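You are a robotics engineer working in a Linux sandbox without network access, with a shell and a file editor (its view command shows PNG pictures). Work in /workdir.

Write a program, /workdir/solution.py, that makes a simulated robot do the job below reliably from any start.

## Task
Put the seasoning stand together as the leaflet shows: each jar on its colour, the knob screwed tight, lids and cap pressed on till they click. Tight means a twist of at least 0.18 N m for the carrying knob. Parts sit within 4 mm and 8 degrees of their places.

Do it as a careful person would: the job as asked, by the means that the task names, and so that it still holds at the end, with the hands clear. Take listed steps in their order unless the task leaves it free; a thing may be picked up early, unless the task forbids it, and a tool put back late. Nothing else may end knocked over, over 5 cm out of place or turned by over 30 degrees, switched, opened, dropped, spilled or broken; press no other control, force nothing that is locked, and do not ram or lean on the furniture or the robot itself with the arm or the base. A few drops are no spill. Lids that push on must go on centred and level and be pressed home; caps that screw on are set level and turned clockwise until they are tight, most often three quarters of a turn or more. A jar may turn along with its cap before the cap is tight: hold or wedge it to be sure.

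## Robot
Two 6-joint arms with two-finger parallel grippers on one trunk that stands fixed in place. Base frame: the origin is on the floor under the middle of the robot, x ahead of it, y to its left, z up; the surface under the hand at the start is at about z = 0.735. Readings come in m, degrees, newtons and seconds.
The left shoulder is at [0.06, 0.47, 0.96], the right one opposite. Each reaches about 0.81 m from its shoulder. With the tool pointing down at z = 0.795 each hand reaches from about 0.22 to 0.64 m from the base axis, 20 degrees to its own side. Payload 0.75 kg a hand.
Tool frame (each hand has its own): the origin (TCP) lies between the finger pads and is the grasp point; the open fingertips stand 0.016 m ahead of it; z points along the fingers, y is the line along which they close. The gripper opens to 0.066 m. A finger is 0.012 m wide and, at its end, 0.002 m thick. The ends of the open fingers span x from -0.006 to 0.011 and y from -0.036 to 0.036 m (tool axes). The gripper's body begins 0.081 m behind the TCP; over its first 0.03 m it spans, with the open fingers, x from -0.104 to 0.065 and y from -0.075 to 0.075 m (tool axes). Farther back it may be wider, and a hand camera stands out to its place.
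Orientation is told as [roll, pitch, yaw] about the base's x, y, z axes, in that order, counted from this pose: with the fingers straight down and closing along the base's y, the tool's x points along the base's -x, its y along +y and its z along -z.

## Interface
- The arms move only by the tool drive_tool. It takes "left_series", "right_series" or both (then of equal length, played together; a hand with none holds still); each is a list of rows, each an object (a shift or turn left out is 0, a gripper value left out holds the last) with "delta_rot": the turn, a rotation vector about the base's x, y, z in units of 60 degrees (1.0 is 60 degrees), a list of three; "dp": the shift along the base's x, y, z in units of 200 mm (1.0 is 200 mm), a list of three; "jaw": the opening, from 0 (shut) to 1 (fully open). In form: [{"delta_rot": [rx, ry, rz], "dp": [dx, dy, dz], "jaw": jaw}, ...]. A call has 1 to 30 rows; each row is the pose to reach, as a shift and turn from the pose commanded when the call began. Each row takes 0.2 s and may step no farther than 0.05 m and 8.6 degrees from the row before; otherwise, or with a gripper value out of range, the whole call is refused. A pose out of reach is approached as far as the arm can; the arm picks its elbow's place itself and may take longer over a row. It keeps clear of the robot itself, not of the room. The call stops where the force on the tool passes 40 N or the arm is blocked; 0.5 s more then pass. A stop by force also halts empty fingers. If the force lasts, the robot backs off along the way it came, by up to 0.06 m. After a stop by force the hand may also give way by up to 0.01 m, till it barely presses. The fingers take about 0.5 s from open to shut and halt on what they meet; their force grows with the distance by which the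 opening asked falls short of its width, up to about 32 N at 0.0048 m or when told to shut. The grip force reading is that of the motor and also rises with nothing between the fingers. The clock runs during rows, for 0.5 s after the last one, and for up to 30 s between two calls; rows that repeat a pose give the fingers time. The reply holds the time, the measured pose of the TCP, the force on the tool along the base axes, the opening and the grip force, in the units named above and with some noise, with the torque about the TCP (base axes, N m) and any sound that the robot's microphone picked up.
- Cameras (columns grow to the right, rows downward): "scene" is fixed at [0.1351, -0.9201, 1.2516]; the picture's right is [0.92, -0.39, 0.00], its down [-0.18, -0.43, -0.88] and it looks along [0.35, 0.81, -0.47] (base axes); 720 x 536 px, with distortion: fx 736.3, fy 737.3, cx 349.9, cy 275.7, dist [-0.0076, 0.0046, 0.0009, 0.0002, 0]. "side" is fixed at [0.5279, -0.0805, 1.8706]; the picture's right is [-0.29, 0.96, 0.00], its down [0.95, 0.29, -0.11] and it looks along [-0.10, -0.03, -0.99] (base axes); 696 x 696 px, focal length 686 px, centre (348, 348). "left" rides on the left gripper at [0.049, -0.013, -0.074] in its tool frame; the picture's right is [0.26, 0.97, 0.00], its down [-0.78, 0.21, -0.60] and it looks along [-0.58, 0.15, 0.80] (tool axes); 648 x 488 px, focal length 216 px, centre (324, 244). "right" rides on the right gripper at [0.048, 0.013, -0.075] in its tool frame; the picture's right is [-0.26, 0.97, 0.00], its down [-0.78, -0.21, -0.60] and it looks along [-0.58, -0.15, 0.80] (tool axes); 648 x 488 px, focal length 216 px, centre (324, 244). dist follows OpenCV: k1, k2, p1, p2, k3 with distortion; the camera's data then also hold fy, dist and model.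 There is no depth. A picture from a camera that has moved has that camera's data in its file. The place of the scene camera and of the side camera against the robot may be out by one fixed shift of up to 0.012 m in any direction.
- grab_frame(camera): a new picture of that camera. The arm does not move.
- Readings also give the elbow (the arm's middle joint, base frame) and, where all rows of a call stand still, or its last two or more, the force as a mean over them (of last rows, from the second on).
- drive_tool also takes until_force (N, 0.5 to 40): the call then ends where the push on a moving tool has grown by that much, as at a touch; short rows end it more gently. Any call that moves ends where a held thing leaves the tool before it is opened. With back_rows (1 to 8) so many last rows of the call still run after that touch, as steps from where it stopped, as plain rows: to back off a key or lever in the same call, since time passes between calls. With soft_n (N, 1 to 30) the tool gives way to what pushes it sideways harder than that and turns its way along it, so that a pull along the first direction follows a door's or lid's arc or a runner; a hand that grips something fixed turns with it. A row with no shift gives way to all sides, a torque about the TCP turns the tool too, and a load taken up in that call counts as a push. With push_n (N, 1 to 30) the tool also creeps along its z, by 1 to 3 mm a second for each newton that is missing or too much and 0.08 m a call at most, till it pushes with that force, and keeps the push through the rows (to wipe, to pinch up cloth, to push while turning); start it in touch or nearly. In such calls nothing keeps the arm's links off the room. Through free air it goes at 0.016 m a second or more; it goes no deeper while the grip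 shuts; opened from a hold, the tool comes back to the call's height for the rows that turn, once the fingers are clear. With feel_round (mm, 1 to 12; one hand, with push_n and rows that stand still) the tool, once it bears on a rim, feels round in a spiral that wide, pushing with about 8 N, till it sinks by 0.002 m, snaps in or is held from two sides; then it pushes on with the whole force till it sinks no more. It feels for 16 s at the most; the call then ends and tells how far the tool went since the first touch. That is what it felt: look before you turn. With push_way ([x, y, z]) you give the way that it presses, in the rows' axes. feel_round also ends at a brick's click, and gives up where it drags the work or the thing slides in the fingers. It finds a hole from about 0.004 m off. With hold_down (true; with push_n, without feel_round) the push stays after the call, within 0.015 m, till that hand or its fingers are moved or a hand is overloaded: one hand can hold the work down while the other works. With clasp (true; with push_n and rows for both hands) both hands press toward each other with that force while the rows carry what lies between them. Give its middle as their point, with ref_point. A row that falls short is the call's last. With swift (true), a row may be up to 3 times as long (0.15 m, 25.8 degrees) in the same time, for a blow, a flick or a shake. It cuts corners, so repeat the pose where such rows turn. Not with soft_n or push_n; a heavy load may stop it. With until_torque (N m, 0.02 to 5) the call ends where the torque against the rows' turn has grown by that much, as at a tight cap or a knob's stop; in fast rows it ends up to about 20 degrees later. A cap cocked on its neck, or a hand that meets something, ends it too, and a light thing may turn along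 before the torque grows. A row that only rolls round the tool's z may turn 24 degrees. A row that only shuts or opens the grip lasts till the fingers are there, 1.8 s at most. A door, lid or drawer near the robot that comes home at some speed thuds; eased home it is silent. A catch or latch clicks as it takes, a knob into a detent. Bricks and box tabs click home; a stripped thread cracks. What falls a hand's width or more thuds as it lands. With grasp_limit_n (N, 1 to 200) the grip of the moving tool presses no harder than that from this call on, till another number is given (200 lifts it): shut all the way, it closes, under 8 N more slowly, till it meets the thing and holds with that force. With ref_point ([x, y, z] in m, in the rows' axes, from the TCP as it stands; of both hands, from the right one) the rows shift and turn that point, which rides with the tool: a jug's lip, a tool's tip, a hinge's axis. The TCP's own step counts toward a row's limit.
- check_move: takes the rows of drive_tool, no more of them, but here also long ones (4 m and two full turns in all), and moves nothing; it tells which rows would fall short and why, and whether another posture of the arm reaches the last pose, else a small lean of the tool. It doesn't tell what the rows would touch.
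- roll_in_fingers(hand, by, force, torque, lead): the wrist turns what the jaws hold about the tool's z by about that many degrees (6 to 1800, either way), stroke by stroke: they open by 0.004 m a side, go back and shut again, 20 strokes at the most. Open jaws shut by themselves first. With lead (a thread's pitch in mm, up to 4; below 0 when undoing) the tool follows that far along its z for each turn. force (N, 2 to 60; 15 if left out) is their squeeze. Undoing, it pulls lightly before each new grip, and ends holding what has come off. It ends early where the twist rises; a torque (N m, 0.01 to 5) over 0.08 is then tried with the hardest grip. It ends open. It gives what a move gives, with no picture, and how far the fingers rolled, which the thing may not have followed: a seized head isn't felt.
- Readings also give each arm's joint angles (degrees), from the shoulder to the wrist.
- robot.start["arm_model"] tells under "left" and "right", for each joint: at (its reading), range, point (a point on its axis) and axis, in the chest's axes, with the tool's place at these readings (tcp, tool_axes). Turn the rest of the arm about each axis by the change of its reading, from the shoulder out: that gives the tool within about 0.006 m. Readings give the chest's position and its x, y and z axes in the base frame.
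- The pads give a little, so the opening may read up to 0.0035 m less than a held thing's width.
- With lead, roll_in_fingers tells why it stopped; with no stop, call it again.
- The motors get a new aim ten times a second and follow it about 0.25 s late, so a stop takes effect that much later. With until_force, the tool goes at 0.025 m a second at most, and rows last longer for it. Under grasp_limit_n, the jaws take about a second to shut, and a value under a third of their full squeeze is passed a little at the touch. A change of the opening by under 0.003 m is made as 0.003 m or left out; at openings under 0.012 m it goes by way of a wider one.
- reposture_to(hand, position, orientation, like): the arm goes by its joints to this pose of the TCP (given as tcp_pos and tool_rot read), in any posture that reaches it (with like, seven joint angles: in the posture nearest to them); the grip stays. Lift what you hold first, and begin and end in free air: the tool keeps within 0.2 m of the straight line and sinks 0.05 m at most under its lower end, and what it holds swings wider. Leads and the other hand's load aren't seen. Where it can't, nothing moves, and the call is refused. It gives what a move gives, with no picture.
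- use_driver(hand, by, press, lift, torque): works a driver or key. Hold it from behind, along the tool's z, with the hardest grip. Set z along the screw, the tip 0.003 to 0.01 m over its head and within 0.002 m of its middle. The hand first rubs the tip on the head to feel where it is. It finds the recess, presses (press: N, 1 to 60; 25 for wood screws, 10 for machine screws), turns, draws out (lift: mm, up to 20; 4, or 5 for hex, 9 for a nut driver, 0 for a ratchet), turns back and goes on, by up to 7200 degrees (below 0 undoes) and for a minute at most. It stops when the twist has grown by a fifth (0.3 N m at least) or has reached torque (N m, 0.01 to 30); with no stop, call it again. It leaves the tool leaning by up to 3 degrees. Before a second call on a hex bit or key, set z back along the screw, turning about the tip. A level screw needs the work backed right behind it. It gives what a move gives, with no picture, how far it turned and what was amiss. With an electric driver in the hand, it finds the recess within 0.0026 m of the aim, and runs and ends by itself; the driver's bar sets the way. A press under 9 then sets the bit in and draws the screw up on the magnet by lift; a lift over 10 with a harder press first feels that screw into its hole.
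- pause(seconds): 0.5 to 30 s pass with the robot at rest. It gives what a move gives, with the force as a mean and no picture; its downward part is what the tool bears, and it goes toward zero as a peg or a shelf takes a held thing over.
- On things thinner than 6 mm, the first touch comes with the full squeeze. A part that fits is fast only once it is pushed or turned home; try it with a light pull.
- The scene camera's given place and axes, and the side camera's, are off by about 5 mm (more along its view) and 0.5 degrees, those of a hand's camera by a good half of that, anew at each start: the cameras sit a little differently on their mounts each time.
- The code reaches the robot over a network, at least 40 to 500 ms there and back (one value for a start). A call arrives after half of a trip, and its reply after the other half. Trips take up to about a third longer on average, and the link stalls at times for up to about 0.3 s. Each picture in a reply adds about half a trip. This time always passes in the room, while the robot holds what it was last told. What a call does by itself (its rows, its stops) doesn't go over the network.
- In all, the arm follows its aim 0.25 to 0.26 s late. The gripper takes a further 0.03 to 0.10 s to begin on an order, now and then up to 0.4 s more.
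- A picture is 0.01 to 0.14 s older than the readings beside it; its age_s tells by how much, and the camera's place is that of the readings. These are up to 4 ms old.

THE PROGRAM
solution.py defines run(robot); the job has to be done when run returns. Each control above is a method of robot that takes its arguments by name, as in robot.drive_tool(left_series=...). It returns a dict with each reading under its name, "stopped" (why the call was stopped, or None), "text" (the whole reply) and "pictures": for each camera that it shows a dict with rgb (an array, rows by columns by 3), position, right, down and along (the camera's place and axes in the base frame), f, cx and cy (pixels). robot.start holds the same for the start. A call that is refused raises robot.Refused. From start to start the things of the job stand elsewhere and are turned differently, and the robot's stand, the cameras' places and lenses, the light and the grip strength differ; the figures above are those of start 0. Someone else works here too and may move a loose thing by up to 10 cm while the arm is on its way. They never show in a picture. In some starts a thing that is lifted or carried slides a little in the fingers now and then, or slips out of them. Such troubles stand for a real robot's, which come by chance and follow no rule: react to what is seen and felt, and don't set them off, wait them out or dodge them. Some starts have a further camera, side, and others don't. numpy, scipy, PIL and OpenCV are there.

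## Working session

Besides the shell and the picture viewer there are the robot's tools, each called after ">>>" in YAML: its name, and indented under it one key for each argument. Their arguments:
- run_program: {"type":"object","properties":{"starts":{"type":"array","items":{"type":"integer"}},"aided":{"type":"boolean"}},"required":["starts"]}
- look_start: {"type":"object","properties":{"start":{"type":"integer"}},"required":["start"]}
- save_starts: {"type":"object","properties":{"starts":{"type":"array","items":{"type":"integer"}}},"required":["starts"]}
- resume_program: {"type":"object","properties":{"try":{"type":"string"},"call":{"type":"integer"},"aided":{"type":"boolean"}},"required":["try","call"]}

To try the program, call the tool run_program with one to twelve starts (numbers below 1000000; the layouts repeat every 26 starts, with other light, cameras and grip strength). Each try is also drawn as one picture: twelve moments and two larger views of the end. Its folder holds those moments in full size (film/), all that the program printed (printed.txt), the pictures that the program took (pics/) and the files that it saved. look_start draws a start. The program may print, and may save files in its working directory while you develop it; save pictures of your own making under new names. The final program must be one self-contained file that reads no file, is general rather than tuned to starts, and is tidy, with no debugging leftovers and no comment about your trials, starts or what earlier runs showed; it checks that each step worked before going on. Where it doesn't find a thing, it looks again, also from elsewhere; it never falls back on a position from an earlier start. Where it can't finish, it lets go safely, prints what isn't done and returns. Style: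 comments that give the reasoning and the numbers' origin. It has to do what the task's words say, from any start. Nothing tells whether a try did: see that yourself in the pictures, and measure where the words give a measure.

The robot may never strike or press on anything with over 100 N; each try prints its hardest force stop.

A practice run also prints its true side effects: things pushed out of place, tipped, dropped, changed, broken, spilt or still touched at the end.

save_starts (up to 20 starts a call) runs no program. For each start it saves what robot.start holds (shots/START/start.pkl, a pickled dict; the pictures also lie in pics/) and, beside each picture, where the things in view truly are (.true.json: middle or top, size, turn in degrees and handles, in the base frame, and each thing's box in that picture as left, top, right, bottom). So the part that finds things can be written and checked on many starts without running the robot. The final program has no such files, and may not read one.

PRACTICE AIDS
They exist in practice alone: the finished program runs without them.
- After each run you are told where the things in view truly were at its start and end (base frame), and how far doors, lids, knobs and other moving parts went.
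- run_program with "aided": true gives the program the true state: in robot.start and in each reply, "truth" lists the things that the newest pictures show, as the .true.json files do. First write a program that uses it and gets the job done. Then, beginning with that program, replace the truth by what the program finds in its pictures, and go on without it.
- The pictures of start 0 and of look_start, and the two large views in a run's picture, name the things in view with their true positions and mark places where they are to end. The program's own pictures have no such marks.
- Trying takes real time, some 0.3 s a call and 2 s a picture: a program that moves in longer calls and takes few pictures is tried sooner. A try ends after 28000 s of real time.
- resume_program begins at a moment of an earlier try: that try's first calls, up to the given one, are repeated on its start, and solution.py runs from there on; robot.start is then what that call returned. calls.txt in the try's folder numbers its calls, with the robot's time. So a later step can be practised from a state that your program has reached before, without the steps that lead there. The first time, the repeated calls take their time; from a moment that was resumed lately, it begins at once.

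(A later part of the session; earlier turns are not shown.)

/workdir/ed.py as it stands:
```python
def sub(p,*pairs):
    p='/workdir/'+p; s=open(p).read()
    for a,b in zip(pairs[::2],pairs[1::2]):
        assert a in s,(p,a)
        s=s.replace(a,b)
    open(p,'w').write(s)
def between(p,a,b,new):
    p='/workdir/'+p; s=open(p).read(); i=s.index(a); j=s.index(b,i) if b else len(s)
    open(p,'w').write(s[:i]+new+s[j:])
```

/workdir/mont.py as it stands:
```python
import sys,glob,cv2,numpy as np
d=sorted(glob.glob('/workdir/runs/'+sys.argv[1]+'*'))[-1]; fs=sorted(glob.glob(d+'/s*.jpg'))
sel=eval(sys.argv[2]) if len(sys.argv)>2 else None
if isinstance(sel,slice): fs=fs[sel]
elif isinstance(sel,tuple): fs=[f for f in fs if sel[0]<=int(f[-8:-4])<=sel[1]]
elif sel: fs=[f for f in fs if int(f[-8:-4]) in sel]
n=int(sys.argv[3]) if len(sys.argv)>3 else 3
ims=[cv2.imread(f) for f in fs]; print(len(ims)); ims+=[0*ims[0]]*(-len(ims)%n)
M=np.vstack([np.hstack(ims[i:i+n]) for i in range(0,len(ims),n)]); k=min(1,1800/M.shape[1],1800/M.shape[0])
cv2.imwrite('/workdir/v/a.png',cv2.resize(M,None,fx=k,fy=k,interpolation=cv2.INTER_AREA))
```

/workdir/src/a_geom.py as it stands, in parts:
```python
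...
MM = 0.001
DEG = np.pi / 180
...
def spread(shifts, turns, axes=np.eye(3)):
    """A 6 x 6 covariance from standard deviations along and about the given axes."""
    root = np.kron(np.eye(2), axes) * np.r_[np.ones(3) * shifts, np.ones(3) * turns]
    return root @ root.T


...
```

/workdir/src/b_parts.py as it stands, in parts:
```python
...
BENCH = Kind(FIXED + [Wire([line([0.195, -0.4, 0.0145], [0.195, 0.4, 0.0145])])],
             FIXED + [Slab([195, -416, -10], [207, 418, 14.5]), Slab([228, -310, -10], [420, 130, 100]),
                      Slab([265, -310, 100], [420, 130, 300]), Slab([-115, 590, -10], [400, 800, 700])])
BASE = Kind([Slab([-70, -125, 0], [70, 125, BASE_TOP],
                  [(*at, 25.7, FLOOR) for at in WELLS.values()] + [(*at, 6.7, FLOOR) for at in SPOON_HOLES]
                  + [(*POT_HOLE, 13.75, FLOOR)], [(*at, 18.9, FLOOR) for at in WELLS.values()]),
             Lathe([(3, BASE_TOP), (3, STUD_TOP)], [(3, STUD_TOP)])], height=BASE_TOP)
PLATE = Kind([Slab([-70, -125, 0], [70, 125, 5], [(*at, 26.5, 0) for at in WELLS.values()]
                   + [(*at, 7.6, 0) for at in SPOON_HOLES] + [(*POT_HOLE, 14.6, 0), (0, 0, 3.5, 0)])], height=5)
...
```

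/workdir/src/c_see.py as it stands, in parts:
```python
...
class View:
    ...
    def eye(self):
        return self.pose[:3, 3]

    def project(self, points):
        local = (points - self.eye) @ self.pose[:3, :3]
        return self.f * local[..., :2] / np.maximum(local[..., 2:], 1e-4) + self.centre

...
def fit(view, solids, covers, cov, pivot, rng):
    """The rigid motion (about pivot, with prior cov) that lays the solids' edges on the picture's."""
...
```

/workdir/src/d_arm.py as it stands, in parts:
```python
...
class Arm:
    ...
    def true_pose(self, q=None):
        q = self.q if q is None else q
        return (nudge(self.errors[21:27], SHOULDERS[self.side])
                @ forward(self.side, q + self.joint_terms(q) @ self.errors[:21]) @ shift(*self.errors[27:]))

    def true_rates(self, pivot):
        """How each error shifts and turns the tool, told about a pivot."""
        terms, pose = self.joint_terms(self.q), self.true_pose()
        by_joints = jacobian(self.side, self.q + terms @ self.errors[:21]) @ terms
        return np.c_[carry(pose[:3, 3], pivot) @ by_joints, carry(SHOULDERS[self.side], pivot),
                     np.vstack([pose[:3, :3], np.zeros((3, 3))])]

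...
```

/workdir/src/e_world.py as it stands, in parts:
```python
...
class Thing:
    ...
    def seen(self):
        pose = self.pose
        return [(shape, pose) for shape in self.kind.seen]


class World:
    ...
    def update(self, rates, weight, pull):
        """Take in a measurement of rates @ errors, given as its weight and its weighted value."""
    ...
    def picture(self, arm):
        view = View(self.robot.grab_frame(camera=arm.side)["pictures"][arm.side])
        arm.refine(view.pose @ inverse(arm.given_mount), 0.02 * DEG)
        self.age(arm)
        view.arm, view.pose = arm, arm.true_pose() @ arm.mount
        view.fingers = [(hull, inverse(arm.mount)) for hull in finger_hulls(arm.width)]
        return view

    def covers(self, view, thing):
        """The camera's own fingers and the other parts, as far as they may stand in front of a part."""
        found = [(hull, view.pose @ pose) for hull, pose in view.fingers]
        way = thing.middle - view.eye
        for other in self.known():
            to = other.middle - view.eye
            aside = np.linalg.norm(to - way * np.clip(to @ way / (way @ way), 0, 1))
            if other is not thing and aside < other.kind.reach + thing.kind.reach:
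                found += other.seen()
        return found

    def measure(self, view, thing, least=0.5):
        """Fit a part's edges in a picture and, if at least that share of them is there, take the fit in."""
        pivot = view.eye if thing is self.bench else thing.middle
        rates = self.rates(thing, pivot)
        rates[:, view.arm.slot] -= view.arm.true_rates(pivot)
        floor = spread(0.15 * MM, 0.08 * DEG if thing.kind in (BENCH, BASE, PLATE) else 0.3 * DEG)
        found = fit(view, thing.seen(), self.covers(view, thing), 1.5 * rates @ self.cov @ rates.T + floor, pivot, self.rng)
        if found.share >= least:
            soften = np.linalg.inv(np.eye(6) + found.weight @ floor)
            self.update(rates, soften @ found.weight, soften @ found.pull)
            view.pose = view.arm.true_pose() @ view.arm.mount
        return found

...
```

>>> run_program:
  starts: [54,56,58,59,62,65,66,67,68,69,70,75]
  aided: true

```text
start 54: the program ran to its end; ended at 35 s after 22 calls; force stops 0; side effects: none; picture: runs/015_start54/film.png
truly, at the start (base frame, m): bamboo spacer middle [0.377, -0.146, 0.75], turned 29.0 degrees; bamboo guard plate middle [0.595, 0.329, 0.763], turned -90.0 degrees; chilli jar middle [0.422, -0.211, 0.78], turned -21.0 degrees; sugar jar middle [0.33, -0.338, 0.76], turned -95.0 degrees; peanut jar middle [0.553, -0.197, 0.78], turned 160.0 degrees; pickle jar middle [0.539, -0.332, 0.78], turned -161.0 degrees; bamboo spoon middle [0.445, 0.419, 0.796], turned -90.0 degrees; bamboo spoon middle [0.445, 0.359, 0.796], turned -90.0 degrees; bamboo spoon middle [0.445, 0.299, 0.796], turned -90.0 degrees; bamboo spoon middle [0.445, 0.239, 0.796], turned -90.0 degrees; toothpick pot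 middle [0.597, 0.09, 0.78], turned -74.0 degrees; carrying knob middle [0.51, -0.131, 0.79], turned -90.0 degrees; jar lid middle [0.602, -0.038, 0.757], turned -176.0 degrees; jar lid middle [0.625, -0.121, 0.757], turned -90.0 degrees; jar lid middle [0.625, -0.211, 0.757], turned -90.0 degrees; jar lid middle [0.623, -0.364, 0.757], turned -136.0 degrees
truly, at the end (base frame, m): bamboo spacer middle [0.377, -0.146, 0.75], turned 29.0 degrees; bamboo guard plate middle [0.595, 0.329, 0.763], turned -90.0 degrees; chilli jar middle [0.422, -0.211, 0.78], turned -21.0 degrees; sugar jar middle [0.33, -0.338, 0.76], turned -95.0 degrees; peanut jar middle [0.553, -0.197, 0.78], turned 160.0 degrees; pickle jar middle [0.539, -0.332, 0.78], turned -161.0 degrees; bamboo spoon middle [0.445, 0.419, 0.796], turned -90.0 degrees; bamboo spoon middle [0.445, 0.359, 0.796], turned -90.0 degrees; bamboo spoon middle [0.445, 0.299, 0.796], turned -90.0 degrees; bamboo spoon middle [0.445, 0.239, 0.796], turned -90.0 degrees; toothpick pot middle [0.597, 0.09, 0.78], turned -74.0 degrees; carrying knob middle [0.51, -0.131, 0.79], turned -90.0 degrees; jar lid middle [0.602, -0.038, 0.757], turned -176.0 degrees; jar lid middle [0.625, -0.121, 0.757], turned -90.0 degrees; jar lid middle [0.625, -0.211, 0.757], turned -90.0 degrees; jar lid middle [0.623, -0.364, 0.757], turned -136.0 degrees
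l93/90 l86/94 l98/94 l99/92 r89/94 r95/89 r94/87 r92/92 r86/82 r81/89 [478.6  40.2]
calls 22 real 44 cpu 3

start 56: the program ran to its end; ended at 33 s after 22 calls; force stops 0; side effects: none; picture: runs/015_start56/film.png
truly, at the start (base frame, m): bamboo spacer middle [0.368, -0.231, 0.745], turned 86.0 degrees; bamboo guard plate middle [0.595, 0.229, 0.763], turned -90.0 degrees; chilli jar middle [0.399, -0.332, 0.78], turned 104.0 degrees; sugar jar middle [0.446, -0.543, 0.76], turned 179.0 degrees; peanut jar middle [0.53, -0.335, 0.78], turned -3.0 degrees; pickle jar middle [0.562, -0.431, 0.78], turned -77.0 degrees; bamboo spoon middle [0.445, 0.319, 0.796], turned -90.0 degrees; bamboo spoon middle [0.445, 0.259, 0.796], turned -90.0 degrees; bamboo spoon middle [0.445, 0.199, 0.796], turned -90.0 degrees; bamboo spoon middle [0.445, 0.139, 0.796], turned -90.0 degrees; toothpick pot middle [0.581, -0.035, 0.78], turned 74.0 degrees; carrying knob middle [0.51, -0.231, 0.79], turned -90.0 degrees; jar lid middle [0.625, -0.131, 0.757], turned -90.0 degrees; jar lid middle [0.615, -0.23, 0.757], turned 17.0 degrees; jar lid middle [0.631, -0.32, 0.757], turned -36.0 degrees; jar lid middle [0.644, -0.441, 0.757], turned 175.0 degrees
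truly, at the end (base frame, m): bamboo spacer middle [0.368, -0.231, 0.745], turned 86.0 degrees; bamboo guard plate middle [0.595, 0.229, 0.763], turned -90.0 degrees; chilli jar middle [0.399, -0.332, 0.78], turned 104.0 degrees; sugar jar middle [0.446, -0.543, 0.76], turned 179.0 degrees; peanut jar middle [0.53, -0.335, 0.78], turned -3.0 degrees; pickle jar middle [0.562, -0.431, 0.78], turned -77.0 degrees; bamboo spoon middle [0.445, 0.319, 0.796], turned -90.0 degrees; bamboo spoon middle [0.445, 0.259, 0.796], turned -90.0 degrees; bamboo spoon middle [0.445, 0.199, 0.796], turned -90.0 degrees; bamboo spoon middle [0.445, 0.139, 0.796], turned -90.0 degrees; toothpick pot middle [0.581, -0.035, 0.78], turned 74.0 degrees; carrying knob middle [0.51, -0.231, 0.79], turned -90.0 degrees; jar lid middle [0.625, -0.131, 0.757], turned -90.0 degrees; jar lid middle [0.615, -0.23, 0.757], turned 17.0 degrees; jar lid middle [0.631, -0.32, 0.757], turned -36.0 degrees; jar lid middle [0.644, -0.441, 0.757], turned 175.0 degrees
r94/94 r82/95 r99/94 r89/95 r95/96 r91/97 r95/0 r89/95 l83/96 l97/95 [476.8 -72.5]
calls 22 real 39 cpu 3

start 58: the program ran to its end; ended at 30 s after 22 calls; force stops 0; side effects: none; picture: runs/015_start58/film.png
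truly, at the start (base frame, m): bamboo spacer middle [0.509, -0.352, 0.76], turned -95.0 degrees; bamboo guard plate middle [0.595, 0.229, 0.763], turned -90.0 degrees; chilli jar middle [0.435, -0.377, 0.78], turned 170.0 degrees; sugar jar middle [0.453, -0.464, 0.78], turned 170.0 degrees; peanut jar middle [0.325, -0.217, 0.76], turned 80.0 degrees; pickle jar middle [0.532, -0.454, 0.78], turned 177.0 degrees; bamboo spoon middle [0.445, 0.319, 0.796], turned -90.0 degrees; bamboo spoon middle [0.445, 0.259, 0.796], turned -90.0 degrees; bamboo spoon middle [0.445, 0.199, 0.796], turned -90.0 degrees; bamboo spoon middle [0.445, 0.139, 0.796], turned -90.0 degrees; toothpick pot middle [0.66, 0.013, 0.78], turned 114.0 degrees; carrying knob middle [0.53, -0.242, 0.76], turned -136.0 degrees; jar lid middle [0.625, -0.131, 0.757], turned -90.0 degrees; jar lid middle [0.625, -0.221, 0.757], turned -90.0 degrees; jar lid middle [0.62, -0.481, 0.756], turned -71.0 degrees; jar lid middle [0.644, -0.398, 0.757], turned 7.0 degrees
truly, at the end (base frame, m): bamboo spacer middle [0.509, -0.352, 0.76], turned -95.0 degrees; bamboo guard plate middle [0.595, 0.229, 0.763], turned -90.0 degrees; chilli jar middle [0.435, -0.377, 0.78], turned 170.0 degrees; sugar jar middle [0.453, -0.464, 0.78], turned 170.0 degrees; peanut jar middle [0.325, -0.217, 0.76], turned 80.0 degrees; pickle jar middle [0.532, -0.454, 0.78], turned 177.0 degrees; bamboo spoon middle [0.445, 0.319, 0.796], turned -90.0 degrees; bamboo spoon middle [0.445, 0.259, 0.796], turned -90.0 degrees; bamboo spoon middle [0.445, 0.199, 0.796], turned -90.0 degrees; bamboo spoon middle [0.445, 0.139, 0.796], turned -90.0 degrees; toothpick pot middle [0.66, 0.013, 0.78], turned 114.0 degrees; carrying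 knob middle [0.53, -0.242, 0.76], turned -136.0 degrees; jar lid middle [0.625, -0.131, 0.757], turned -90.0 degrees; jar lid middle [0.625, -0.221, 0.757], turned -90.0 degrees; jar lid middle [0.62, -0.481, 0.756], turned -71.0 degrees; jar lid middle [0.644, -0.398, 0.757], turned 7.0 degrees
r93/91 r84/92 r90/93 r91/93 r89/95 r84/96 r80/91 r82/96 l89/98 l97/96 [476.3 -59.6]
calls 22 real 41 cpu 3

start 59: the program ran to its end; ended at 35 s after 22 calls; force stops 0; side effects: none; picture: runs/015_start59/film.png
truly, at the start (base frame, m): bamboo spacer middle [0.342, -0.016, 0.75], turned 13.0 degrees; bamboo guard plate middle [0.595, 0.429, 0.763], turned -90.0 degrees; chilli jar middle [0.45, -0.128, 0.78], turned -33.0 degrees; sugar jar middle [0.448, -0.304, 0.774], turned -59.0 degrees; peanut jar middle [0.528, -0.111, 0.78], turned -90.0 degrees; pickle jar middle [0.528, -0.201, 0.78], turned -90.0 degrees; bamboo spoon middle [0.445, 0.519, 0.796], turned -90.0 degrees; bamboo spoon middle [0.445, 0.459, 0.796], turned -90.0 degrees; bamboo spoon middle [0.445, 0.399, 0.796], turned -90.0 degrees; bamboo spoon middle [0.445, 0.339, 0.796], turned -90.0 degrees; toothpick pot middle [0.607, 0.191, 0.78], turned 175.0 degrees; carrying knob middle [0.51, -0.031, 0.79], turned -90.0 degrees; jar lid middle [0.605, 0.128, 0.757], turned 64.0 degrees; jar lid middle [0.596, -0.033, 0.757], turned -6.0 degrees; jar lid middle [0.625, -0.111, 0.757], turned -90.0 degrees; jar lid middle [0.617, -0.221, 0.757], turned -122.0 degrees
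truly, at the end (base frame, m): bamboo spacer middle [0.342, -0.016, 0.75], turned 13.0 degrees; bamboo guard plate middle [0.595, 0.429, 0.763], turned -90.0 degrees; chilli jar middle [0.45, -0.128, 0.78], turned -33.0 degrees; sugar jar middle [0.448, -0.304, 0.774], turned -59.0 degrees; peanut jar middle [0.528, -0.111, 0.78], turned -90.0 degrees; pickle jar middle [0.528, -0.201, 0.78], turned -90.0 degrees; bamboo spoon middle [0.445, 0.519, 0.796], turned -90.0 degrees; bamboo spoon middle [0.445, 0.459, 0.796], turned -90.0 degrees; bamboo spoon middle [0.445, 0.399, 0.796], turned -90.0 degrees; bamboo spoon middle [0.445, 0.339, 0.796], turned -90.0 degrees; toothpick pot middle [0.607, 0.191, 0.78], turned 175.0 degrees; carrying knob middle [0.51, -0.031, 0.79], turned -90.0 degrees; jar lid middle [0.605, 0.128, 0.757], turned 64.0 degrees; jar lid middle [0.596, -0.033, 0.757], turned -6.0 degrees; jar lid middle [0.625, -0.111, 0.757], turned -90.0 degrees; jar lid middle [0.617, -0.221, 0.757], turned -122.0 degrees
l93/89 l85/91 l98/87 l92/87 l87/91 l90/89 r90/90 r96/0 r96/82 r99/90 [482.2 142.8]
calls 22 real 49 cpu 3

start 62: the program ran to its end; ended at 35 s after 22 calls; force stops 0; side effects: none; picture: runs/015_start62/film.png
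truly, at the start (base frame, m): bamboo spacer middle [0.377, -0.173, 0.75], turned 110.0 degrees; bamboo guard plate middle [0.595, 0.279, 0.763], turned -90.0 degrees; chilli jar middle [0.346, -0.293, 0.77], turned 160.0 degrees; sugar jar middle [0.474, -0.454, 0.774], turned -173.0 degrees; peanut jar middle [0.449, -0.195, 0.78], turned 176.0 degrees; pickle jar middle [0.533, -0.372, 0.78], turned -127.0 degrees; bamboo spoon middle [0.445, 0.369, 0.796], turned -90.0 degrees; bamboo spoon middle [0.445, 0.309, 0.796], turned -90.0 degrees; bamboo spoon middle [0.445, 0.249, 0.796], turned -90.0 degrees; bamboo spoon middle [0.445, 0.189, 0.796], turned -90.0 degrees; toothpick pot middle [0.615, 0.109, 0.78], turned 158.0 degrees; carrying knob middle [0.538, -0.178, 0.76], turned 148.0 degrees; jar lid middle [0.625, -0.081, 0.757], turned -90.0 degrees; jar lid middle [0.625, -0.171, 0.757], turned -90.0 degrees; jar lid middle [0.625, -0.261, 0.757], turned -90.0 degrees; jar lid middle [0.628, -0.405, 0.757], turned -31.0 degrees
truly, at the end (base frame, m): bamboo spacer middle [0.377, -0.173, 0.75], turned 110.0 degrees; bamboo guard plate middle [0.595, 0.279, 0.763], turned -90.0 degrees; chilli jar middle [0.346, -0.293, 0.77], turned 160.0 degrees; sugar jar middle [0.474, -0.454, 0.774], turned -173.0 degrees; peanut jar middle [0.449, -0.195, 0.78], turned 176.0 degrees; pickle jar middle [0.533, -0.372, 0.78], turned -127.0 degrees; bamboo spoon middle [0.445, 0.369, 0.796], turned -90.0 degrees; bamboo spoon middle [0.445, 0.309, 0.796], turned -90.0 degrees; bamboo spoon middle [0.445, 0.249, 0.796], turned -90.0 degrees; bamboo spoon middle [0.445, 0.189, 0.796], turned -90.0 degrees; toothpick pot middle [0.615, 0.109, 0.78], turned 158.0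 degrees; carrying knob middle [0.538, -0.178, 0.76], turned 148.0 degrees; jar lid middle [0.625, -0.081, 0.757], turned -90.0 degrees; jar lid middle [0.625, -0.171, 0.757], turned -90.0 degrees; jar lid middle [0.625, -0.261, 0.757], turned -90.0 degrees; jar lid middle [0.628, -0.405, 0.757], turned -31.0 degrees
l93/94 l88/98 l96/97 l88/96 r84/95 r93/94 r92/95 r96/96 r86/93 r84/96 [478.7 -12.5]
calls 22 real 45 cpu 3

start 65: the program ran to its end; ended at 37 s after 22 calls; force stops 0; side effects: none; picture: runs/015_start65/film.png
truly, at the start (base frame, m): bamboo spacer middle [0.394, -0.273, 0.75], turned 110.0 degrees; bamboo guard plate middle [0.645, 0.179, 0.763], turned -90.0 degrees; chilli jar middle [0.494, -0.394, 0.78], turned 175.0 degrees; sugar jar middle [0.452, -0.519, 0.78], turned 35.0 degrees; peanut jar middle [0.578, -0.361, 0.78], turned -90.0 degrees; pickle jar middle [0.564, -0.441, 0.78], turned -17.0 degrees; bamboo spoon middle [0.495, 0.269, 0.796], turned -90.0 degrees; bamboo spoon middle [0.495, 0.209, 0.796], turned -90.0 degrees; bamboo spoon middle [0.495, 0.149, 0.796], turned -90.0 degrees; bamboo spoon middle [0.495, 0.089, 0.796], turned -90.0 degrees; toothpick pot middle [0.665, -0.043, 0.78], turned -105.0 degrees; carrying knob middle [0.582, -0.283, 0.76], turned 11.0 degrees; jar lid middle [0.675, -0.181, 0.757], turned -90.0 degrees; jar lid middle [0.675, -0.271, 0.757], turned -90.0 degrees; jar lid middle [0.681, -0.386, 0.757], turned -63.0 degrees; jar lid middle [0.644, -0.532, 0.756], turned -16.0 degrees
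truly, at the end (base frame, m): bamboo spacer middle [0.394, -0.273, 0.75], turned 110.0 degrees; bamboo guard plate middle [0.645, 0.179, 0.763], turned -90.0 degrees; chilli jar middle [0.494, -0.394, 0.78], turned 175.0 degrees; sugar jar middle [0.452, -0.519, 0.78], turned 35.0 degrees; peanut jar middle [0.578, -0.361, 0.78], turned -90.0 degrees; pickle jar middle [0.564, -0.441, 0.78], turned -17.0 degrees; bamboo spoon middle [0.495, 0.269, 0.796], turned -90.0 degrees; bamboo spoon middle [0.495, 0.209, 0.796], turned -90.0 degrees; bamboo spoon middle [0.495, 0.149, 0.796], turned -90.0 degrees; bamboo spoon middle [0.495, 0.089, 0.796], turned -90.0 degrees; toothpick pot middle [0.665, -0.043, 0.78], turned -105.0 degrees; carrying knob middle [0.582, -0.283, 0.76], turned 11.0 degrees; jar lid middle [0.675, -0.181, 0.757], turned -90.0 degrees; jar lid middle [0.675, -0.271, 0.757], turned -90.0 degrees; jar lid middle [0.681, -0.386, 0.757], turned -63.0 degrees; jar lid middle [0.644, -0.532, 0.756], turned -16.0 degrees
r93/95 r79/97 r95/97 r94/93 r93/94 r86/98 r94/98 r93/96 l84/0 l85/86 [ 536.3 -117.8]
calls 22 real 44 cpu 3

start 66: the program ran to its end; ended at 33 s after 22 calls; force stops 0; side effects: none; picture: runs/015_start66/film.png
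truly, at the start (base frame, m): bamboo spacer middle [0.44, -0.178, 0.76], turned -90.0 degrees; bamboo guard plate middle [0.595, 0.279, 0.763], turned -90.0 degrees; chilli jar middle [0.324, -0.208, 0.76], turned 83.0 degrees; sugar jar middle [0.407, -0.364, 0.78], turned -133.0 degrees; peanut jar middle [0.493, -0.26, 0.78], turned -174.0 degrees; pickle jar middle [0.553, -0.343, 0.78], turned 47.0 degrees; bamboo spoon middle [0.445, 0.369, 0.796], turned -90.0 degrees; bamboo spoon middle [0.445, 0.309, 0.796], turned -90.0 degrees; bamboo spoon middle [0.445, 0.249, 0.796], turned -90.0 degrees; bamboo spoon middle [0.445, 0.189, 0.796], turned -90.0 degrees; toothpick pot middle [0.703, 0.18, 0.77], turned 143.0 degrees; carrying knob middle [0.534, -0.169, 0.76], turned -24.0 degrees; jar lid middle [0.603, -0.092, 0.757], turned 161.0 degrees; jar lid middle [0.625, -0.171, 0.757], turned -90.0 degrees; jar lid middle [0.625, -0.261, 0.757], turned -90.0 degrees; jar lid middle [0.519, -0.435, 0.755], turned -155.0 degrees
truly, at the end (base frame, m): bamboo spacer middle [0.44, -0.178, 0.76], turned -90.0 degrees; bamboo guard plate middle [0.595, 0.279, 0.763], turned -90.0 degrees; chilli jar middle [0.324, -0.208, 0.76], turned 83.0 degrees; sugar jar middle [0.407, -0.364, 0.78], turned -133.0 degrees; peanut jar middle [0.493, -0.26, 0.78], turned -174.0 degrees; pickle jar middle [0.553, -0.343, 0.78], turned 47.0 degrees; bamboo spoon middle [0.445, 0.369, 0.796], turned -90.0 degrees; bamboo spoon middle [0.445, 0.309, 0.796], turned -90.0 degrees; bamboo spoon middle [0.445, 0.249, 0.796], turned -90.0 degrees; bamboo spoon middle [0.445, 0.189, 0.796], turned -90.0 degrees; toothpick pot middle [0.703, 0.18, 0.77], turned 143.0 degrees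; carrying knob middle [0.534, -0.169, 0.76], turned -24.0 degrees; jar lid middle [0.603, -0.092, 0.757], turned 161.0 degrees; jar lid middle [0.625, -0.171, 0.757], turned -90.0 degrees; jar lid middle [0.625, -0.261, 0.757], turned -90.0 degrees; jar lid middle [0.519, -0.435, 0.755], turned -155.0 degrees
l91/91 l86/93 l98/92 l97/89 r99/93 r97/89 r90/93 r91/91 r85/77 r87/95 [477.1  -8.4]
calls 22 real 43 cpu 3

start 67: the program ran to its end; ended at 36 s after 22 calls; force stops 0; side effects: none; picture: runs/015_start67/film.png
truly, at the start (base frame, m): bamboo spacer middle [0.403, -0.17, 0.76], turned -30.0 degrees; bamboo guard plate middle [0.595, 0.279, 0.763], turned -90.0 degrees; chilli jar middle [0.327, -0.271, 0.76], turned 89.0 degrees; sugar jar middle [0.333, -0.368, 0.76], turned -95.0 degrees; peanut jar middle [0.539, -0.26, 0.78], turned -6.0 degrees; pickle jar middle [0.528, -0.351, 0.78], turned -90.0 degrees; bamboo spoon middle [0.445, 0.369, 0.796], turned -90.0 degrees; bamboo spoon middle [0.445, 0.309, 0.796], turned -90.0 degrees; bamboo spoon middle [0.445, 0.249, 0.796], turned -90.0 degrees; bamboo spoon middle [0.445, 0.189, 0.796], turned -90.0 degrees; toothpick pot middle [0.64, 0.102, 0.78], turned 130.0 degrees; carrying knob middle [0.53, -0.183, 0.76], turned -23.0 degrees; jar lid middle [0.625, -0.081, 0.757], turned -90.0 degrees; jar lid middle [0.642, -0.175, 0.757], turned -9.0 degrees; jar lid middle [0.625, -0.261, 0.757], turned -90.0 degrees; jar lid middle [0.625, -0.351, 0.757], turned -90.0 degrees
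truly, at the end (base frame, m): bamboo spacer middle [0.403, -0.17, 0.76], turned -30.0 degrees; bamboo guard plate middle [0.595, 0.279, 0.763], turned -90.0 degrees; chilli jar middle [0.327, -0.271, 0.76], turned 89.0 degrees; sugar jar middle [0.333, -0.368, 0.76], turned -95.0 degrees; peanut jar middle [0.539, -0.26, 0.78], turned -6.0 degrees; pickle jar middle [0.528, -0.351, 0.78], turned -90.0 degrees; bamboo spoon middle [0.445, 0.369, 0.796], turned -90.0 degrees; bamboo spoon middle [0.445, 0.309, 0.796], turned -90.0 degrees; bamboo spoon middle [0.445, 0.249, 0.796], turned -90.0 degrees; bamboo spoon middle [0.445, 0.189, 0.796], turned -90.0 degrees; toothpick pot middle [0.64, 0.102, 0.78], turned 130.0 degrees; carrying knob middle [0.53, -0.183, 0.76], turned -23.0 degrees; jar lid middle [0.625, -0.081, 0.757], turned -90.0 degrees; jar lid middle [0.642, -0.175, 0.757], turned -9.0 degrees; jar lid middle [0.625, -0.261, 0.757], turned -90.0 degrees; jar lid middle [0.625, -0.351, 0.757], turned -90.0 degrees
l90/90 l85/89 l97/90 l93/90 r88/96 r93/94 r95/96 r97/96 r99/50 r98/96 [483.1  -3. ]
calls 22 real 47 cpu 3

start 68: the program ran to its end; ended at 38 s after 22 calls; force stops 0; side effects: none; picture: runs/015_start68/film.png
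truly, at the start (base frame, m): bamboo spacer middle [0.457, -0.219, 0.76], turned 66.0 degrees; bamboo guard plate middle [0.595, 0.229, 0.763], turned -90.0 degrees; chilli jar middle [0.365, -0.333, 0.77], turned -147.0 degrees; sugar jar middle [0.425, -0.544, 0.76], turned -174.0 degrees; peanut jar middle [0.521, -0.352, 0.78], turned 163.0 degrees; pickle jar middle [0.53, -0.438, 0.78], turned -101.0 degrees; bamboo spoon middle [0.445, 0.319, 0.796], turned -90.0 degrees; bamboo spoon middle [0.445, 0.259, 0.796], turned -90.0 degrees; bamboo spoon middle [0.445, 0.199, 0.796], turned -90.0 degrees; bamboo spoon middle [0.445, 0.139, 0.796], turned -90.0 degrees; toothpick pot middle [0.624, 0.061, 0.78], turned 79.0 degrees; carrying knob middle [0.535, -0.237, 0.76], turned 56.0 degrees; jar lid middle [0.602, -0.101, 0.757], turned -169.0 degrees; jar lid middle [0.626, -0.209, 0.757], turned -1.0 degrees; jar lid middle [0.611, -0.319, 0.757], turned -128.0 degrees; jar lid middle [0.639, -0.484, 0.756], turned 134.0 degrees
truly, at the end (base frame, m): bamboo spacer middle [0.457, -0.219, 0.76], turned 66.0 degrees; bamboo guard plate middle [0.595, 0.229, 0.763], turned -90.0 degrees; chilli jar middle [0.365, -0.333, 0.77], turned -147.0 degrees; sugar jar middle [0.425, -0.544, 0.76], turned -174.0 degrees; peanut jar middle [0.521, -0.352, 0.78], turned 163.0 degrees; pickle jar middle [0.53, -0.438, 0.78], turned -101.0 degrees; bamboo spoon middle [0.445, 0.319, 0.796], turned -90.0 degrees; bamboo spoon middle [0.445, 0.259, 0.796], turned -90.0 degrees; bamboo spoon middle [0.445, 0.199, 0.796], turned -90.0 degrees; bamboo spoon middle [0.445, 0.139, 0.796], turned -90.0 degrees; toothpick pot middle [0.624, 0.061, 0.78], turned 79.0 degrees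; carrying knob middle [0.535, -0.237, 0.76], turned 56.0 degrees; jar lid middle [0.602, -0.101, 0.757], turned -169.0 degrees; jar lid middle [0.626, -0.209, 0.757], turned -1.0 degrees; jar lid middle [0.611, -0.319, 0.757], turned -128.0 degrees; jar lid middle [0.639, -0.484, 0.756], turned 134.0 degrees
r90/91 r98/92 r95/87 r93/91 r91/92 r89/99 r82/95 l57/69 l90/39 l76/35 [470.7 -52. ]
calls 22 real 46 cpu 3

start 69: the program ran to its end; ended at 30 s after 22 calls; force stops 0; side effects: none; picture: runs/015_start69/film.png
truly, at the start (base frame, m): bamboo spacer middle [0.369, -0.24, 0.75], turned 7.0 degrees; bamboo guard plate middle [0.595, 0.229, 0.763], turned -90.0 degrees; chilli jar middle [0.332, -0.325, 0.76], turned -93.0 degrees; sugar jar middle [0.437, -0.503, 0.774], turned 132.0 degrees; peanut jar middle [0.539, -0.314, 0.78], turned 107.0 degrees; pickle jar middle [0.543, -0.452, 0.78], turned -86.0 degrees; bamboo spoon middle [0.445, 0.319, 0.796], turned -90.0 degrees; bamboo spoon middle [0.445, 0.259, 0.796], turned -90.0 degrees; bamboo spoon middle [0.445, 0.199, 0.796], turned -90.0 degrees; bamboo spoon middle [0.445, 0.139, 0.796], turned -90.0 degrees; toothpick pot middle [0.601, 0.024, 0.78], turned 20.0 degrees; carrying knob middle [0.559, -0.235, 0.76], turned -13.0 degrees; jar lid middle [0.634, -0.13, 0.757], turned 13.0 degrees; jar lid middle [0.62, -0.214, 0.757], turned 167.0 degrees; jar lid middle [0.625, -0.311, 0.757], turned -90.0 degrees; jar lid middle [0.645, -0.469, 0.757], turned -104.0 degrees
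truly, at the end (base frame, m): bamboo spacer middle [0.369, -0.24, 0.75], turned 7.0 degrees; bamboo guard plate middle [0.595, 0.229, 0.763], turned -90.0 degrees; chilli jar middle [0.332, -0.325, 0.76], turned -93.0 degrees; sugar jar middle [0.437, -0.503, 0.774], turned 132.0 degrees; peanut jar middle [0.539, -0.314, 0.78], turned 107.0 degrees; pickle jar middle [0.543, -0.452, 0.78], turned -86.0 degrees; bamboo spoon middle [0.445, 0.319, 0.796], turned -90.0 degrees; bamboo spoon middle [0.445, 0.259, 0.796], turned -90.0 degrees; bamboo spoon middle [0.445, 0.199, 0.796], turned -90.0 degrees; bamboo spoon middle [0.445, 0.139, 0.796], turned -90.0 degrees; toothpick pot middle [0.601, 0.024, 0.78], turned 20.0 degrees; carrying knob middle [0.559, -0.235, 0.76], turned -13.0 degrees; jar lid middle [0.634, -0.13, 0.757], turned 13.0 degrees; jar lid middle [0.62, -0.214, 0.757], turned 167.0 degrees; jar lid middle [0.625, -0.311, 0.757], turned -90.0 degrees; jar lid middle [0.645, -0.469, 0.757], turned -104.0 degrees
r92/96 r98/94 r93/92 r96/96 r91/97 r91/0 r86/97 l27/70 l72/32 l71/33 [466.4 -44.8]
calls 22 real 37 cpu 3

start 70: the program ran to its end; ended at 35 s after 22 calls; force stops 0; side effects: none; picture: runs/015_start70/film.png
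truly, at the start (base frame, m): bamboo spacer middle [0.367, -0.24, 0.75], turned -180.0 degrees; bamboo guard plate middle [0.595, 0.179, 0.763], turned -90.0 degrees; chilli jar middle [0.37, -0.42, 0.77], turned 168.0 degrees; sugar jar middle [0.461, -0.503, 0.78], turned -4.0 degrees; peanut jar middle [0.538, -0.383, 0.78], turned 106.0 degrees; pickle jar middle [0.528, -0.451, 0.78], turned -90.0 degrees; bamboo spoon middle [0.445, 0.269, 0.796], turned -90.0 degrees; bamboo spoon middle [0.445, 0.209, 0.796], turned -90.0 degrees; bamboo spoon middle [0.445, 0.149, 0.796], turned -90.0 degrees; bamboo spoon middle [0.445, 0.089, 0.796], turned -90.0 degrees; toothpick pot middle [0.615, -0.021, 0.78], turned -143.0 degrees; carrying knob middle [0.522, -0.29, 0.76], turned 139.0 degrees; jar lid middle [0.649, -0.153, 0.757], turned -138.0 degrees; jar lid middle [0.598, -0.285, 0.757], turned -88.0 degrees; jar lid middle [0.642, -0.402, 0.757], turned -37.0 degrees; jar lid middle [0.558, -0.532, 0.756], turned 96.0 degrees
truly, at the end (base frame, m): bamboo spacer middle [0.367, -0.24, 0.75], turned -180.0 degrees; bamboo guard plate middle [0.595, 0.179, 0.763], turned -90.0 degrees; chilli jar middle [0.37, -0.42, 0.77], turned 168.0 degrees; sugar jar middle [0.461, -0.503, 0.78], turned -4.0 degrees; peanut jar middle [0.538, -0.383, 0.78], turned 106.0 degrees; pickle jar middle [0.528, -0.451, 0.78], turned -90.0 degrees; bamboo spoon middle [0.445, 0.269, 0.796], turned -90.0 degrees; bamboo spoon middle [0.445, 0.209, 0.796], turned -90.0 degrees; bamboo spoon middle [0.445, 0.149, 0.796], turned -90.0 degrees; bamboo spoon middle [0.445, 0.089, 0.796], turned -90.0 degrees; toothpick pot middle [0.615, -0.021, 0.78], turned -143.0 degrees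; carrying knob middle [0.522, -0.29, 0.76], turned 139.0 degrees; jar lid middle [0.649, -0.153, 0.757], turned -138.0 degrees; jar lid middle [0.598, -0.285, 0.757], turned -88.0 degrees; jar lid middle [0.642, -0.402, 0.757], turned -37.0 degrees; jar lid middle [0.558, -0.532, 0.756], turned 96.0 degrees
r91/94 r77/95 r96/95 r93/94 r87/93 r82/97 r84/0 r85/96 l83/0 l98/93 [ 485.8 -113.8]
calls 22 real 45 cpu 3

start 75: the program ran to its end; ended at 33 s after 22 calls; force stops 0; side effects: none; picture: runs/015_start75/film.png
truly, at the start (base frame, m): bamboo spacer middle [0.381, -0.24, 0.75], turned -145.0 degrees; bamboo guard plate middle [0.595, 0.229, 0.763], turned -90.0 degrees; chilli jar middle [0.368, -0.35, 0.77], turned -129.0 degrees; sugar jar middle [0.431, -0.542, 0.76], turned 3.0 degrees; peanut jar middle [0.454, -0.25, 0.78], turned 174.0 degrees; pickle jar middle [0.528, -0.401, 0.78], turned -90.0 degrees; bamboo spoon middle [0.445, 0.319, 0.796], turned -90.0 degrees; bamboo spoon middle [0.445, 0.259, 0.796], turned -90.0 degrees; bamboo spoon middle [0.445, 0.199, 0.796], turned -90.0 degrees; bamboo spoon middle [0.445, 0.139, 0.796], turned -90.0 degrees; toothpick pot middle [0.655, 0.006, 0.78], turned 36.0 degrees; carrying knob middle [0.559, -0.232, 0.76], turned 110.0 degrees; jar lid middle [0.607, -0.122, 0.757], turned 160.0 degrees; jar lid middle [0.625, -0.221, 0.757], turned -90.0 degrees; jar lid middle [0.574, -0.328, 0.757], turned 174.0 degrees; jar lid middle [0.636, -0.441, 0.757], turned -135.0 degrees
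truly, at the end (base frame, m): bamboo spacer middle [0.381, -0.24, 0.75], turned -145.0 degrees; bamboo guard plate middle [0.595, 0.229, 0.763], turned -90.0 degrees; chilli jar middle [0.368, -0.35, 0.77], turned -129.0 degrees; sugar jar middle [0.431, -0.542, 0.76], turned 3.0 degrees; peanut jar middle [0.454, -0.25, 0.78], turned 174.0 degrees; pickle jar middle [0.528, -0.401, 0.78], turned -90.0 degrees; bamboo spoon middle [0.445, 0.319, 0.796], turned -90.0 degrees; bamboo spoon middle [0.445, 0.259, 0.796], turned -90.0 degrees; bamboo spoon middle [0.445, 0.199, 0.796], turned -90.0 degrees; bamboo spoon middle [0.445, 0.139, 0.796], turned -90.0 degrees; toothpick pot middle [0.655, 0.006, 0.78], turned 36.0 degrees; carrying knob middle [0.559, -0.232, 0.76], turned 110.0 degrees; jar lid middle [0.607, -0.122, 0.757], turned 160.0 degrees; jar lid middle [0.625, -0.221, 0.757], turned -90.0 degrees; jar lid middle [0.574, -0.328, 0.757], turned 174.0 degrees; jar lid middle [0.636, -0.441, 0.757], turned -135.0 degrees
l92/95 l80/98 l96/96 l90/95 r90/92 r93/92 r93/94 r93/94 r97/95 r97/96 [480.2 -54.5]
calls 22 real 41 cpu 3
```

```bash
cd /workdir; python mont.py 015_start68 "slice(0,12)" 3
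```

```text
10
```

View /workdir/v/a.png

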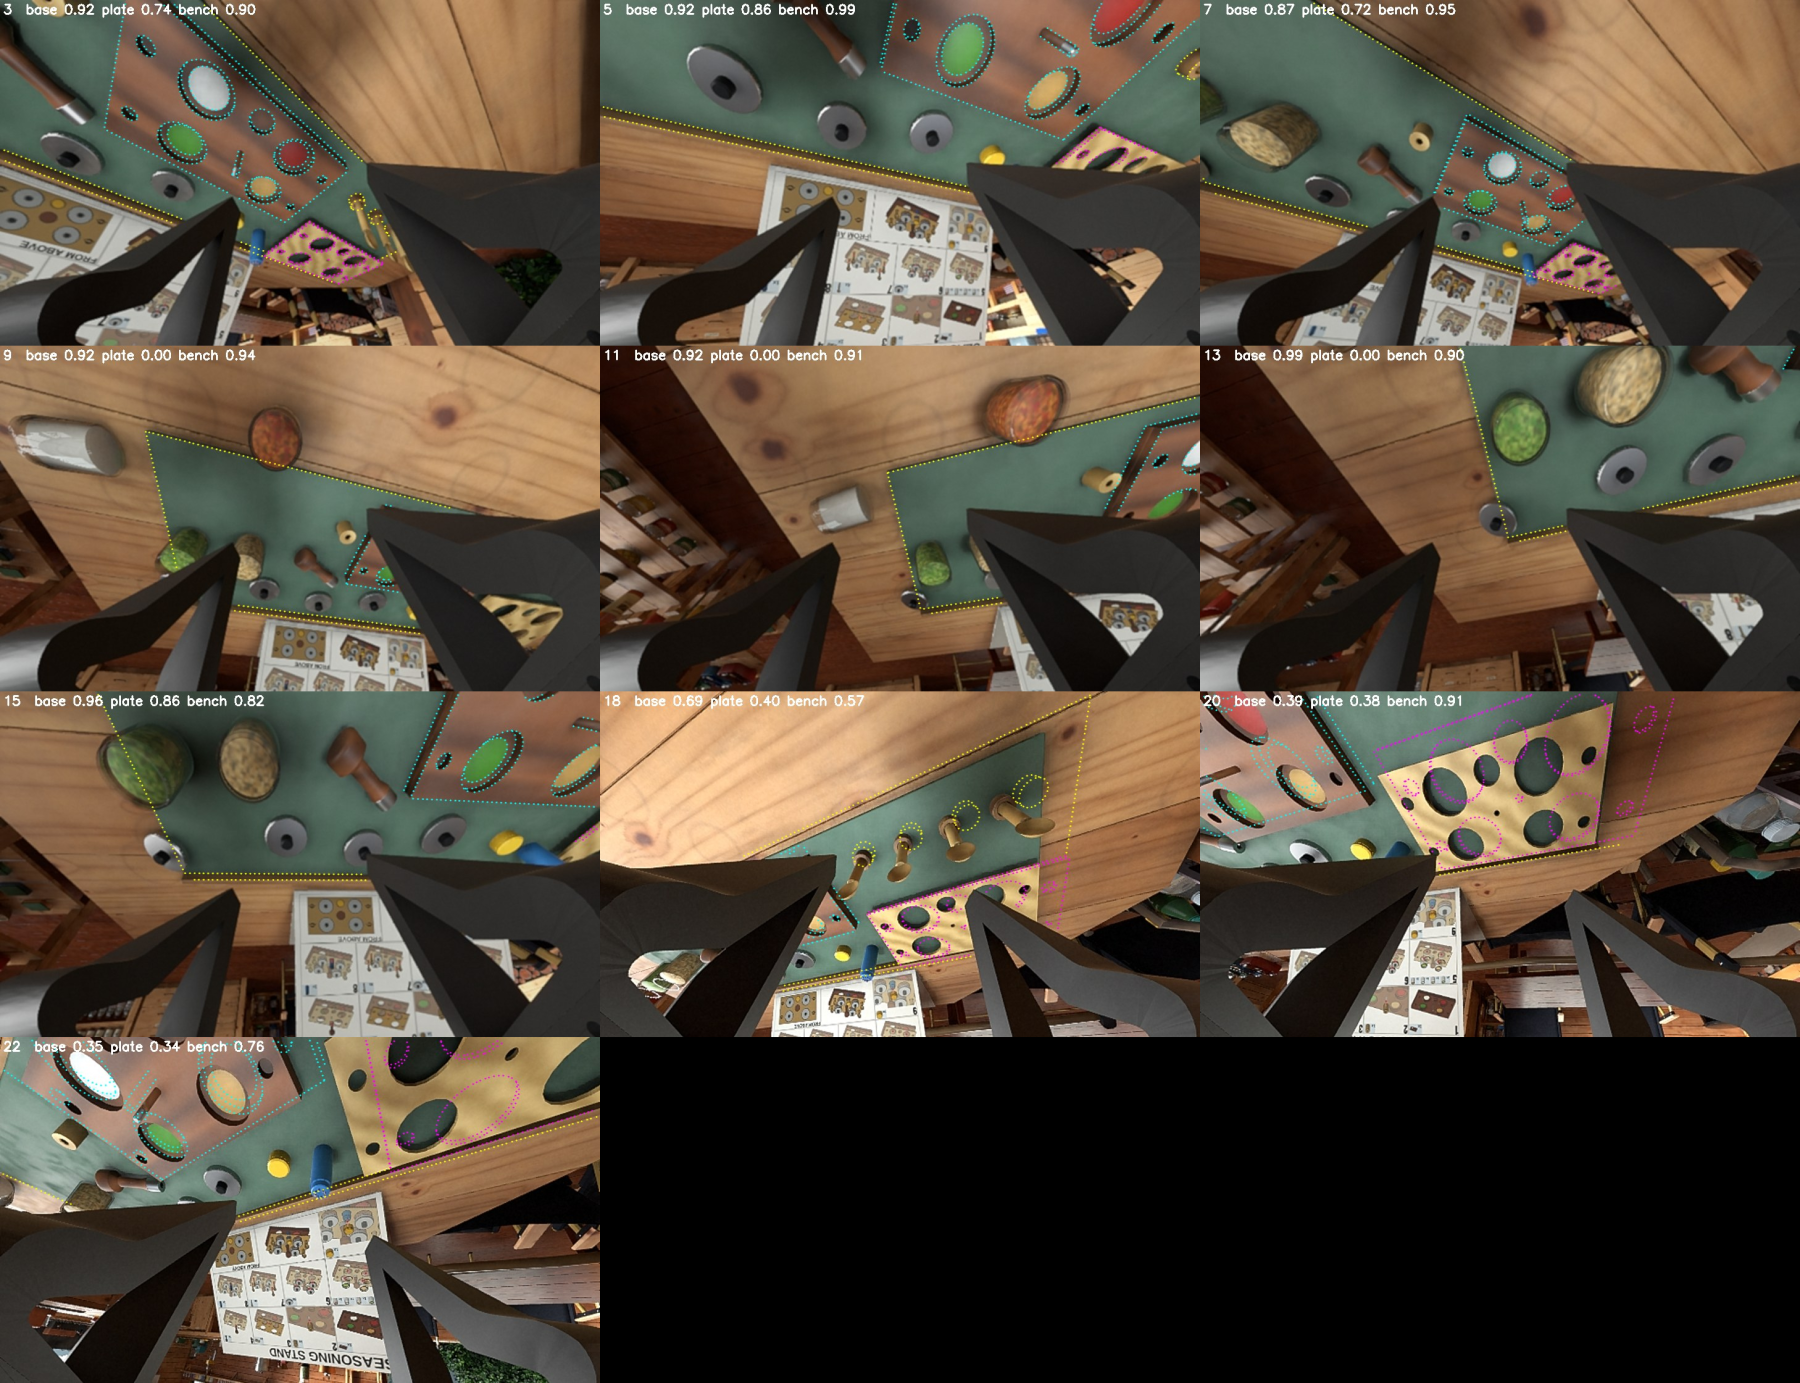

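```bash
cd /workdir; export OMP_NUM_THREADS=1 OPENBLAS_NUM_THREADS=1; ls runs/015_start68 runs/015_start68/pics | head -30; cat runs/015_start68/pics/*_left.json | head -c 600; python - <<'E'
from ed import *
between('src/e_world.py','    def measure(self',None,'''    def against(self, view, thing, pivot):
        """How the errors move a part against a camera."""
        rates = self.rates(thing, pivot)
        rates[:, view.arm.slot] -= view.arm.true_rates(pivot)
        return rates

    def accept(self, view, found, rates, floor):
        """Take in a fit; however many edges it rests on, it counts as no surer than floor."""
        soften = np.linalg.inv(np.eye(6) + found.weight @ floor)
        self.update(rates, soften @ found.weight, soften @ found.pull)
        view.pose = view.arm.true_pose() @ view.arm.mount

    def measure(self, view, thing, least=0.5):
        """Fit a part's edges in a picture and, if at least that share of them is there, take the fit in."""
        pivot = view.eye if thing is self.bench else thing.middle
        rates = self.against(view, thing, pivot)
        floor = spread(0.15 * MM, 0.08 * DEG if thing.kind in (BENCH, BASE, PLATE) else 0.3 * DEG)
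        found = fit(view, thing.seen(), self.covers(view, thing), 1.5 * rates @ self.cov @ rates.T + floor, pivot, self.rng)
        if found.share >= least:
            self.accept(view, found, rates, floor)
        return found

    def find_camera(self, view, marks):
        """A camera that may be degrees off would lock on to wrong edges of a single thing: fit all the marks as one."""
        rates, floor = self.against(view, self.bench, view.eye), spread(2 * MM, 0.4 * DEG)
        cov = 1.5 * rates @ self.cov @ rates.T
        if np.trace(cov[3:, 3:]) < (1.5 * DEG) ** 2:
            return True
        solids = [solid for thing in marks for solid in thing.seen()]
        found = max((fit(view, solids, view.covers(), cov + floor, view.eye, self.rng) for _ in range(8)),
                    key=lambda found: found.share)
        if found.share > 0.65:
            self.accept(view, found, rates, floor)
        return found.share > 0.65

    def look(self, arm, *things):
        """Take a picture, place the camera by the big flat things, and measure these parts. Gives the picture."""
        view = self.picture(arm)
        marks = [thing for thing in (self.base, self.plate, self.bench) if thing not in things and not thing.holder]
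        view.placed = self.find_camera(view, marks)
        view.fits = {thing: self.measure(view, thing) for thing in (*marks * view.placed, *things)}
        return view
''')
sub('src/e_world.py','found = [(hull, view.pose @ pose) for hull, pose in view.fingers]','found = view.covers()')
sub('src/c_see.py','''    def project(self''','''    def covers(self):
        """The fingers in front of a hand's camera."""
        return [(hull, self.pose @ pose) for hull, pose in self.fingers]

    def project(self''')
E
```

```text
runs/015_start68:
calls.txt
film
film.png
log.pkl
pics
printed.txt
s0003.jpg
s0005.jpg
s0007.jpg
s0009.jpg
s0011.jpg
s0013.jpg
s0015.jpg
s0018.jpg
s0020.jpg
s0022.jpg
solution.py
survey.views

runs/015_start68/pics:
000_left.json
000_left.png
000_right.json
000_right.png
000_scene.json
000_scene.png
000_side.json
000_side.png
004_right.json
{"position": [0.303, 0.031, 1.0764], "right": [-0.2501, 0.968, 0.0222], "down": [0.7843, 0.1891, 0.5909], "along": [0.5678, 0.1652, -0.8064], "f": 216.4, "cx": 324.0, "cy": 244.0, "age_s": 0.135}{"position": [0.3549, 0.2424, 1.0141], "right": [0.356, 0.9342, -0.0206], "down": [0.7059, -0.2543, 0.661], "along": [0.6123, -0.2499, -0.7501], "f": 216.4, "cx": 324.0, "cy": 244.0, "age_s": 0.131}{"position": [0.4842, 0.2704, 1.0339], "right": [0.2103, 0.9773, -0.0263], "down": [0.6153, -0.1114, 0.7804], "along": [0.7598, -0.1803, -0.6247], "f": 216.4, "cx": 324.0, "cy": 244.0, "age_s": 0.104}{"posit
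```

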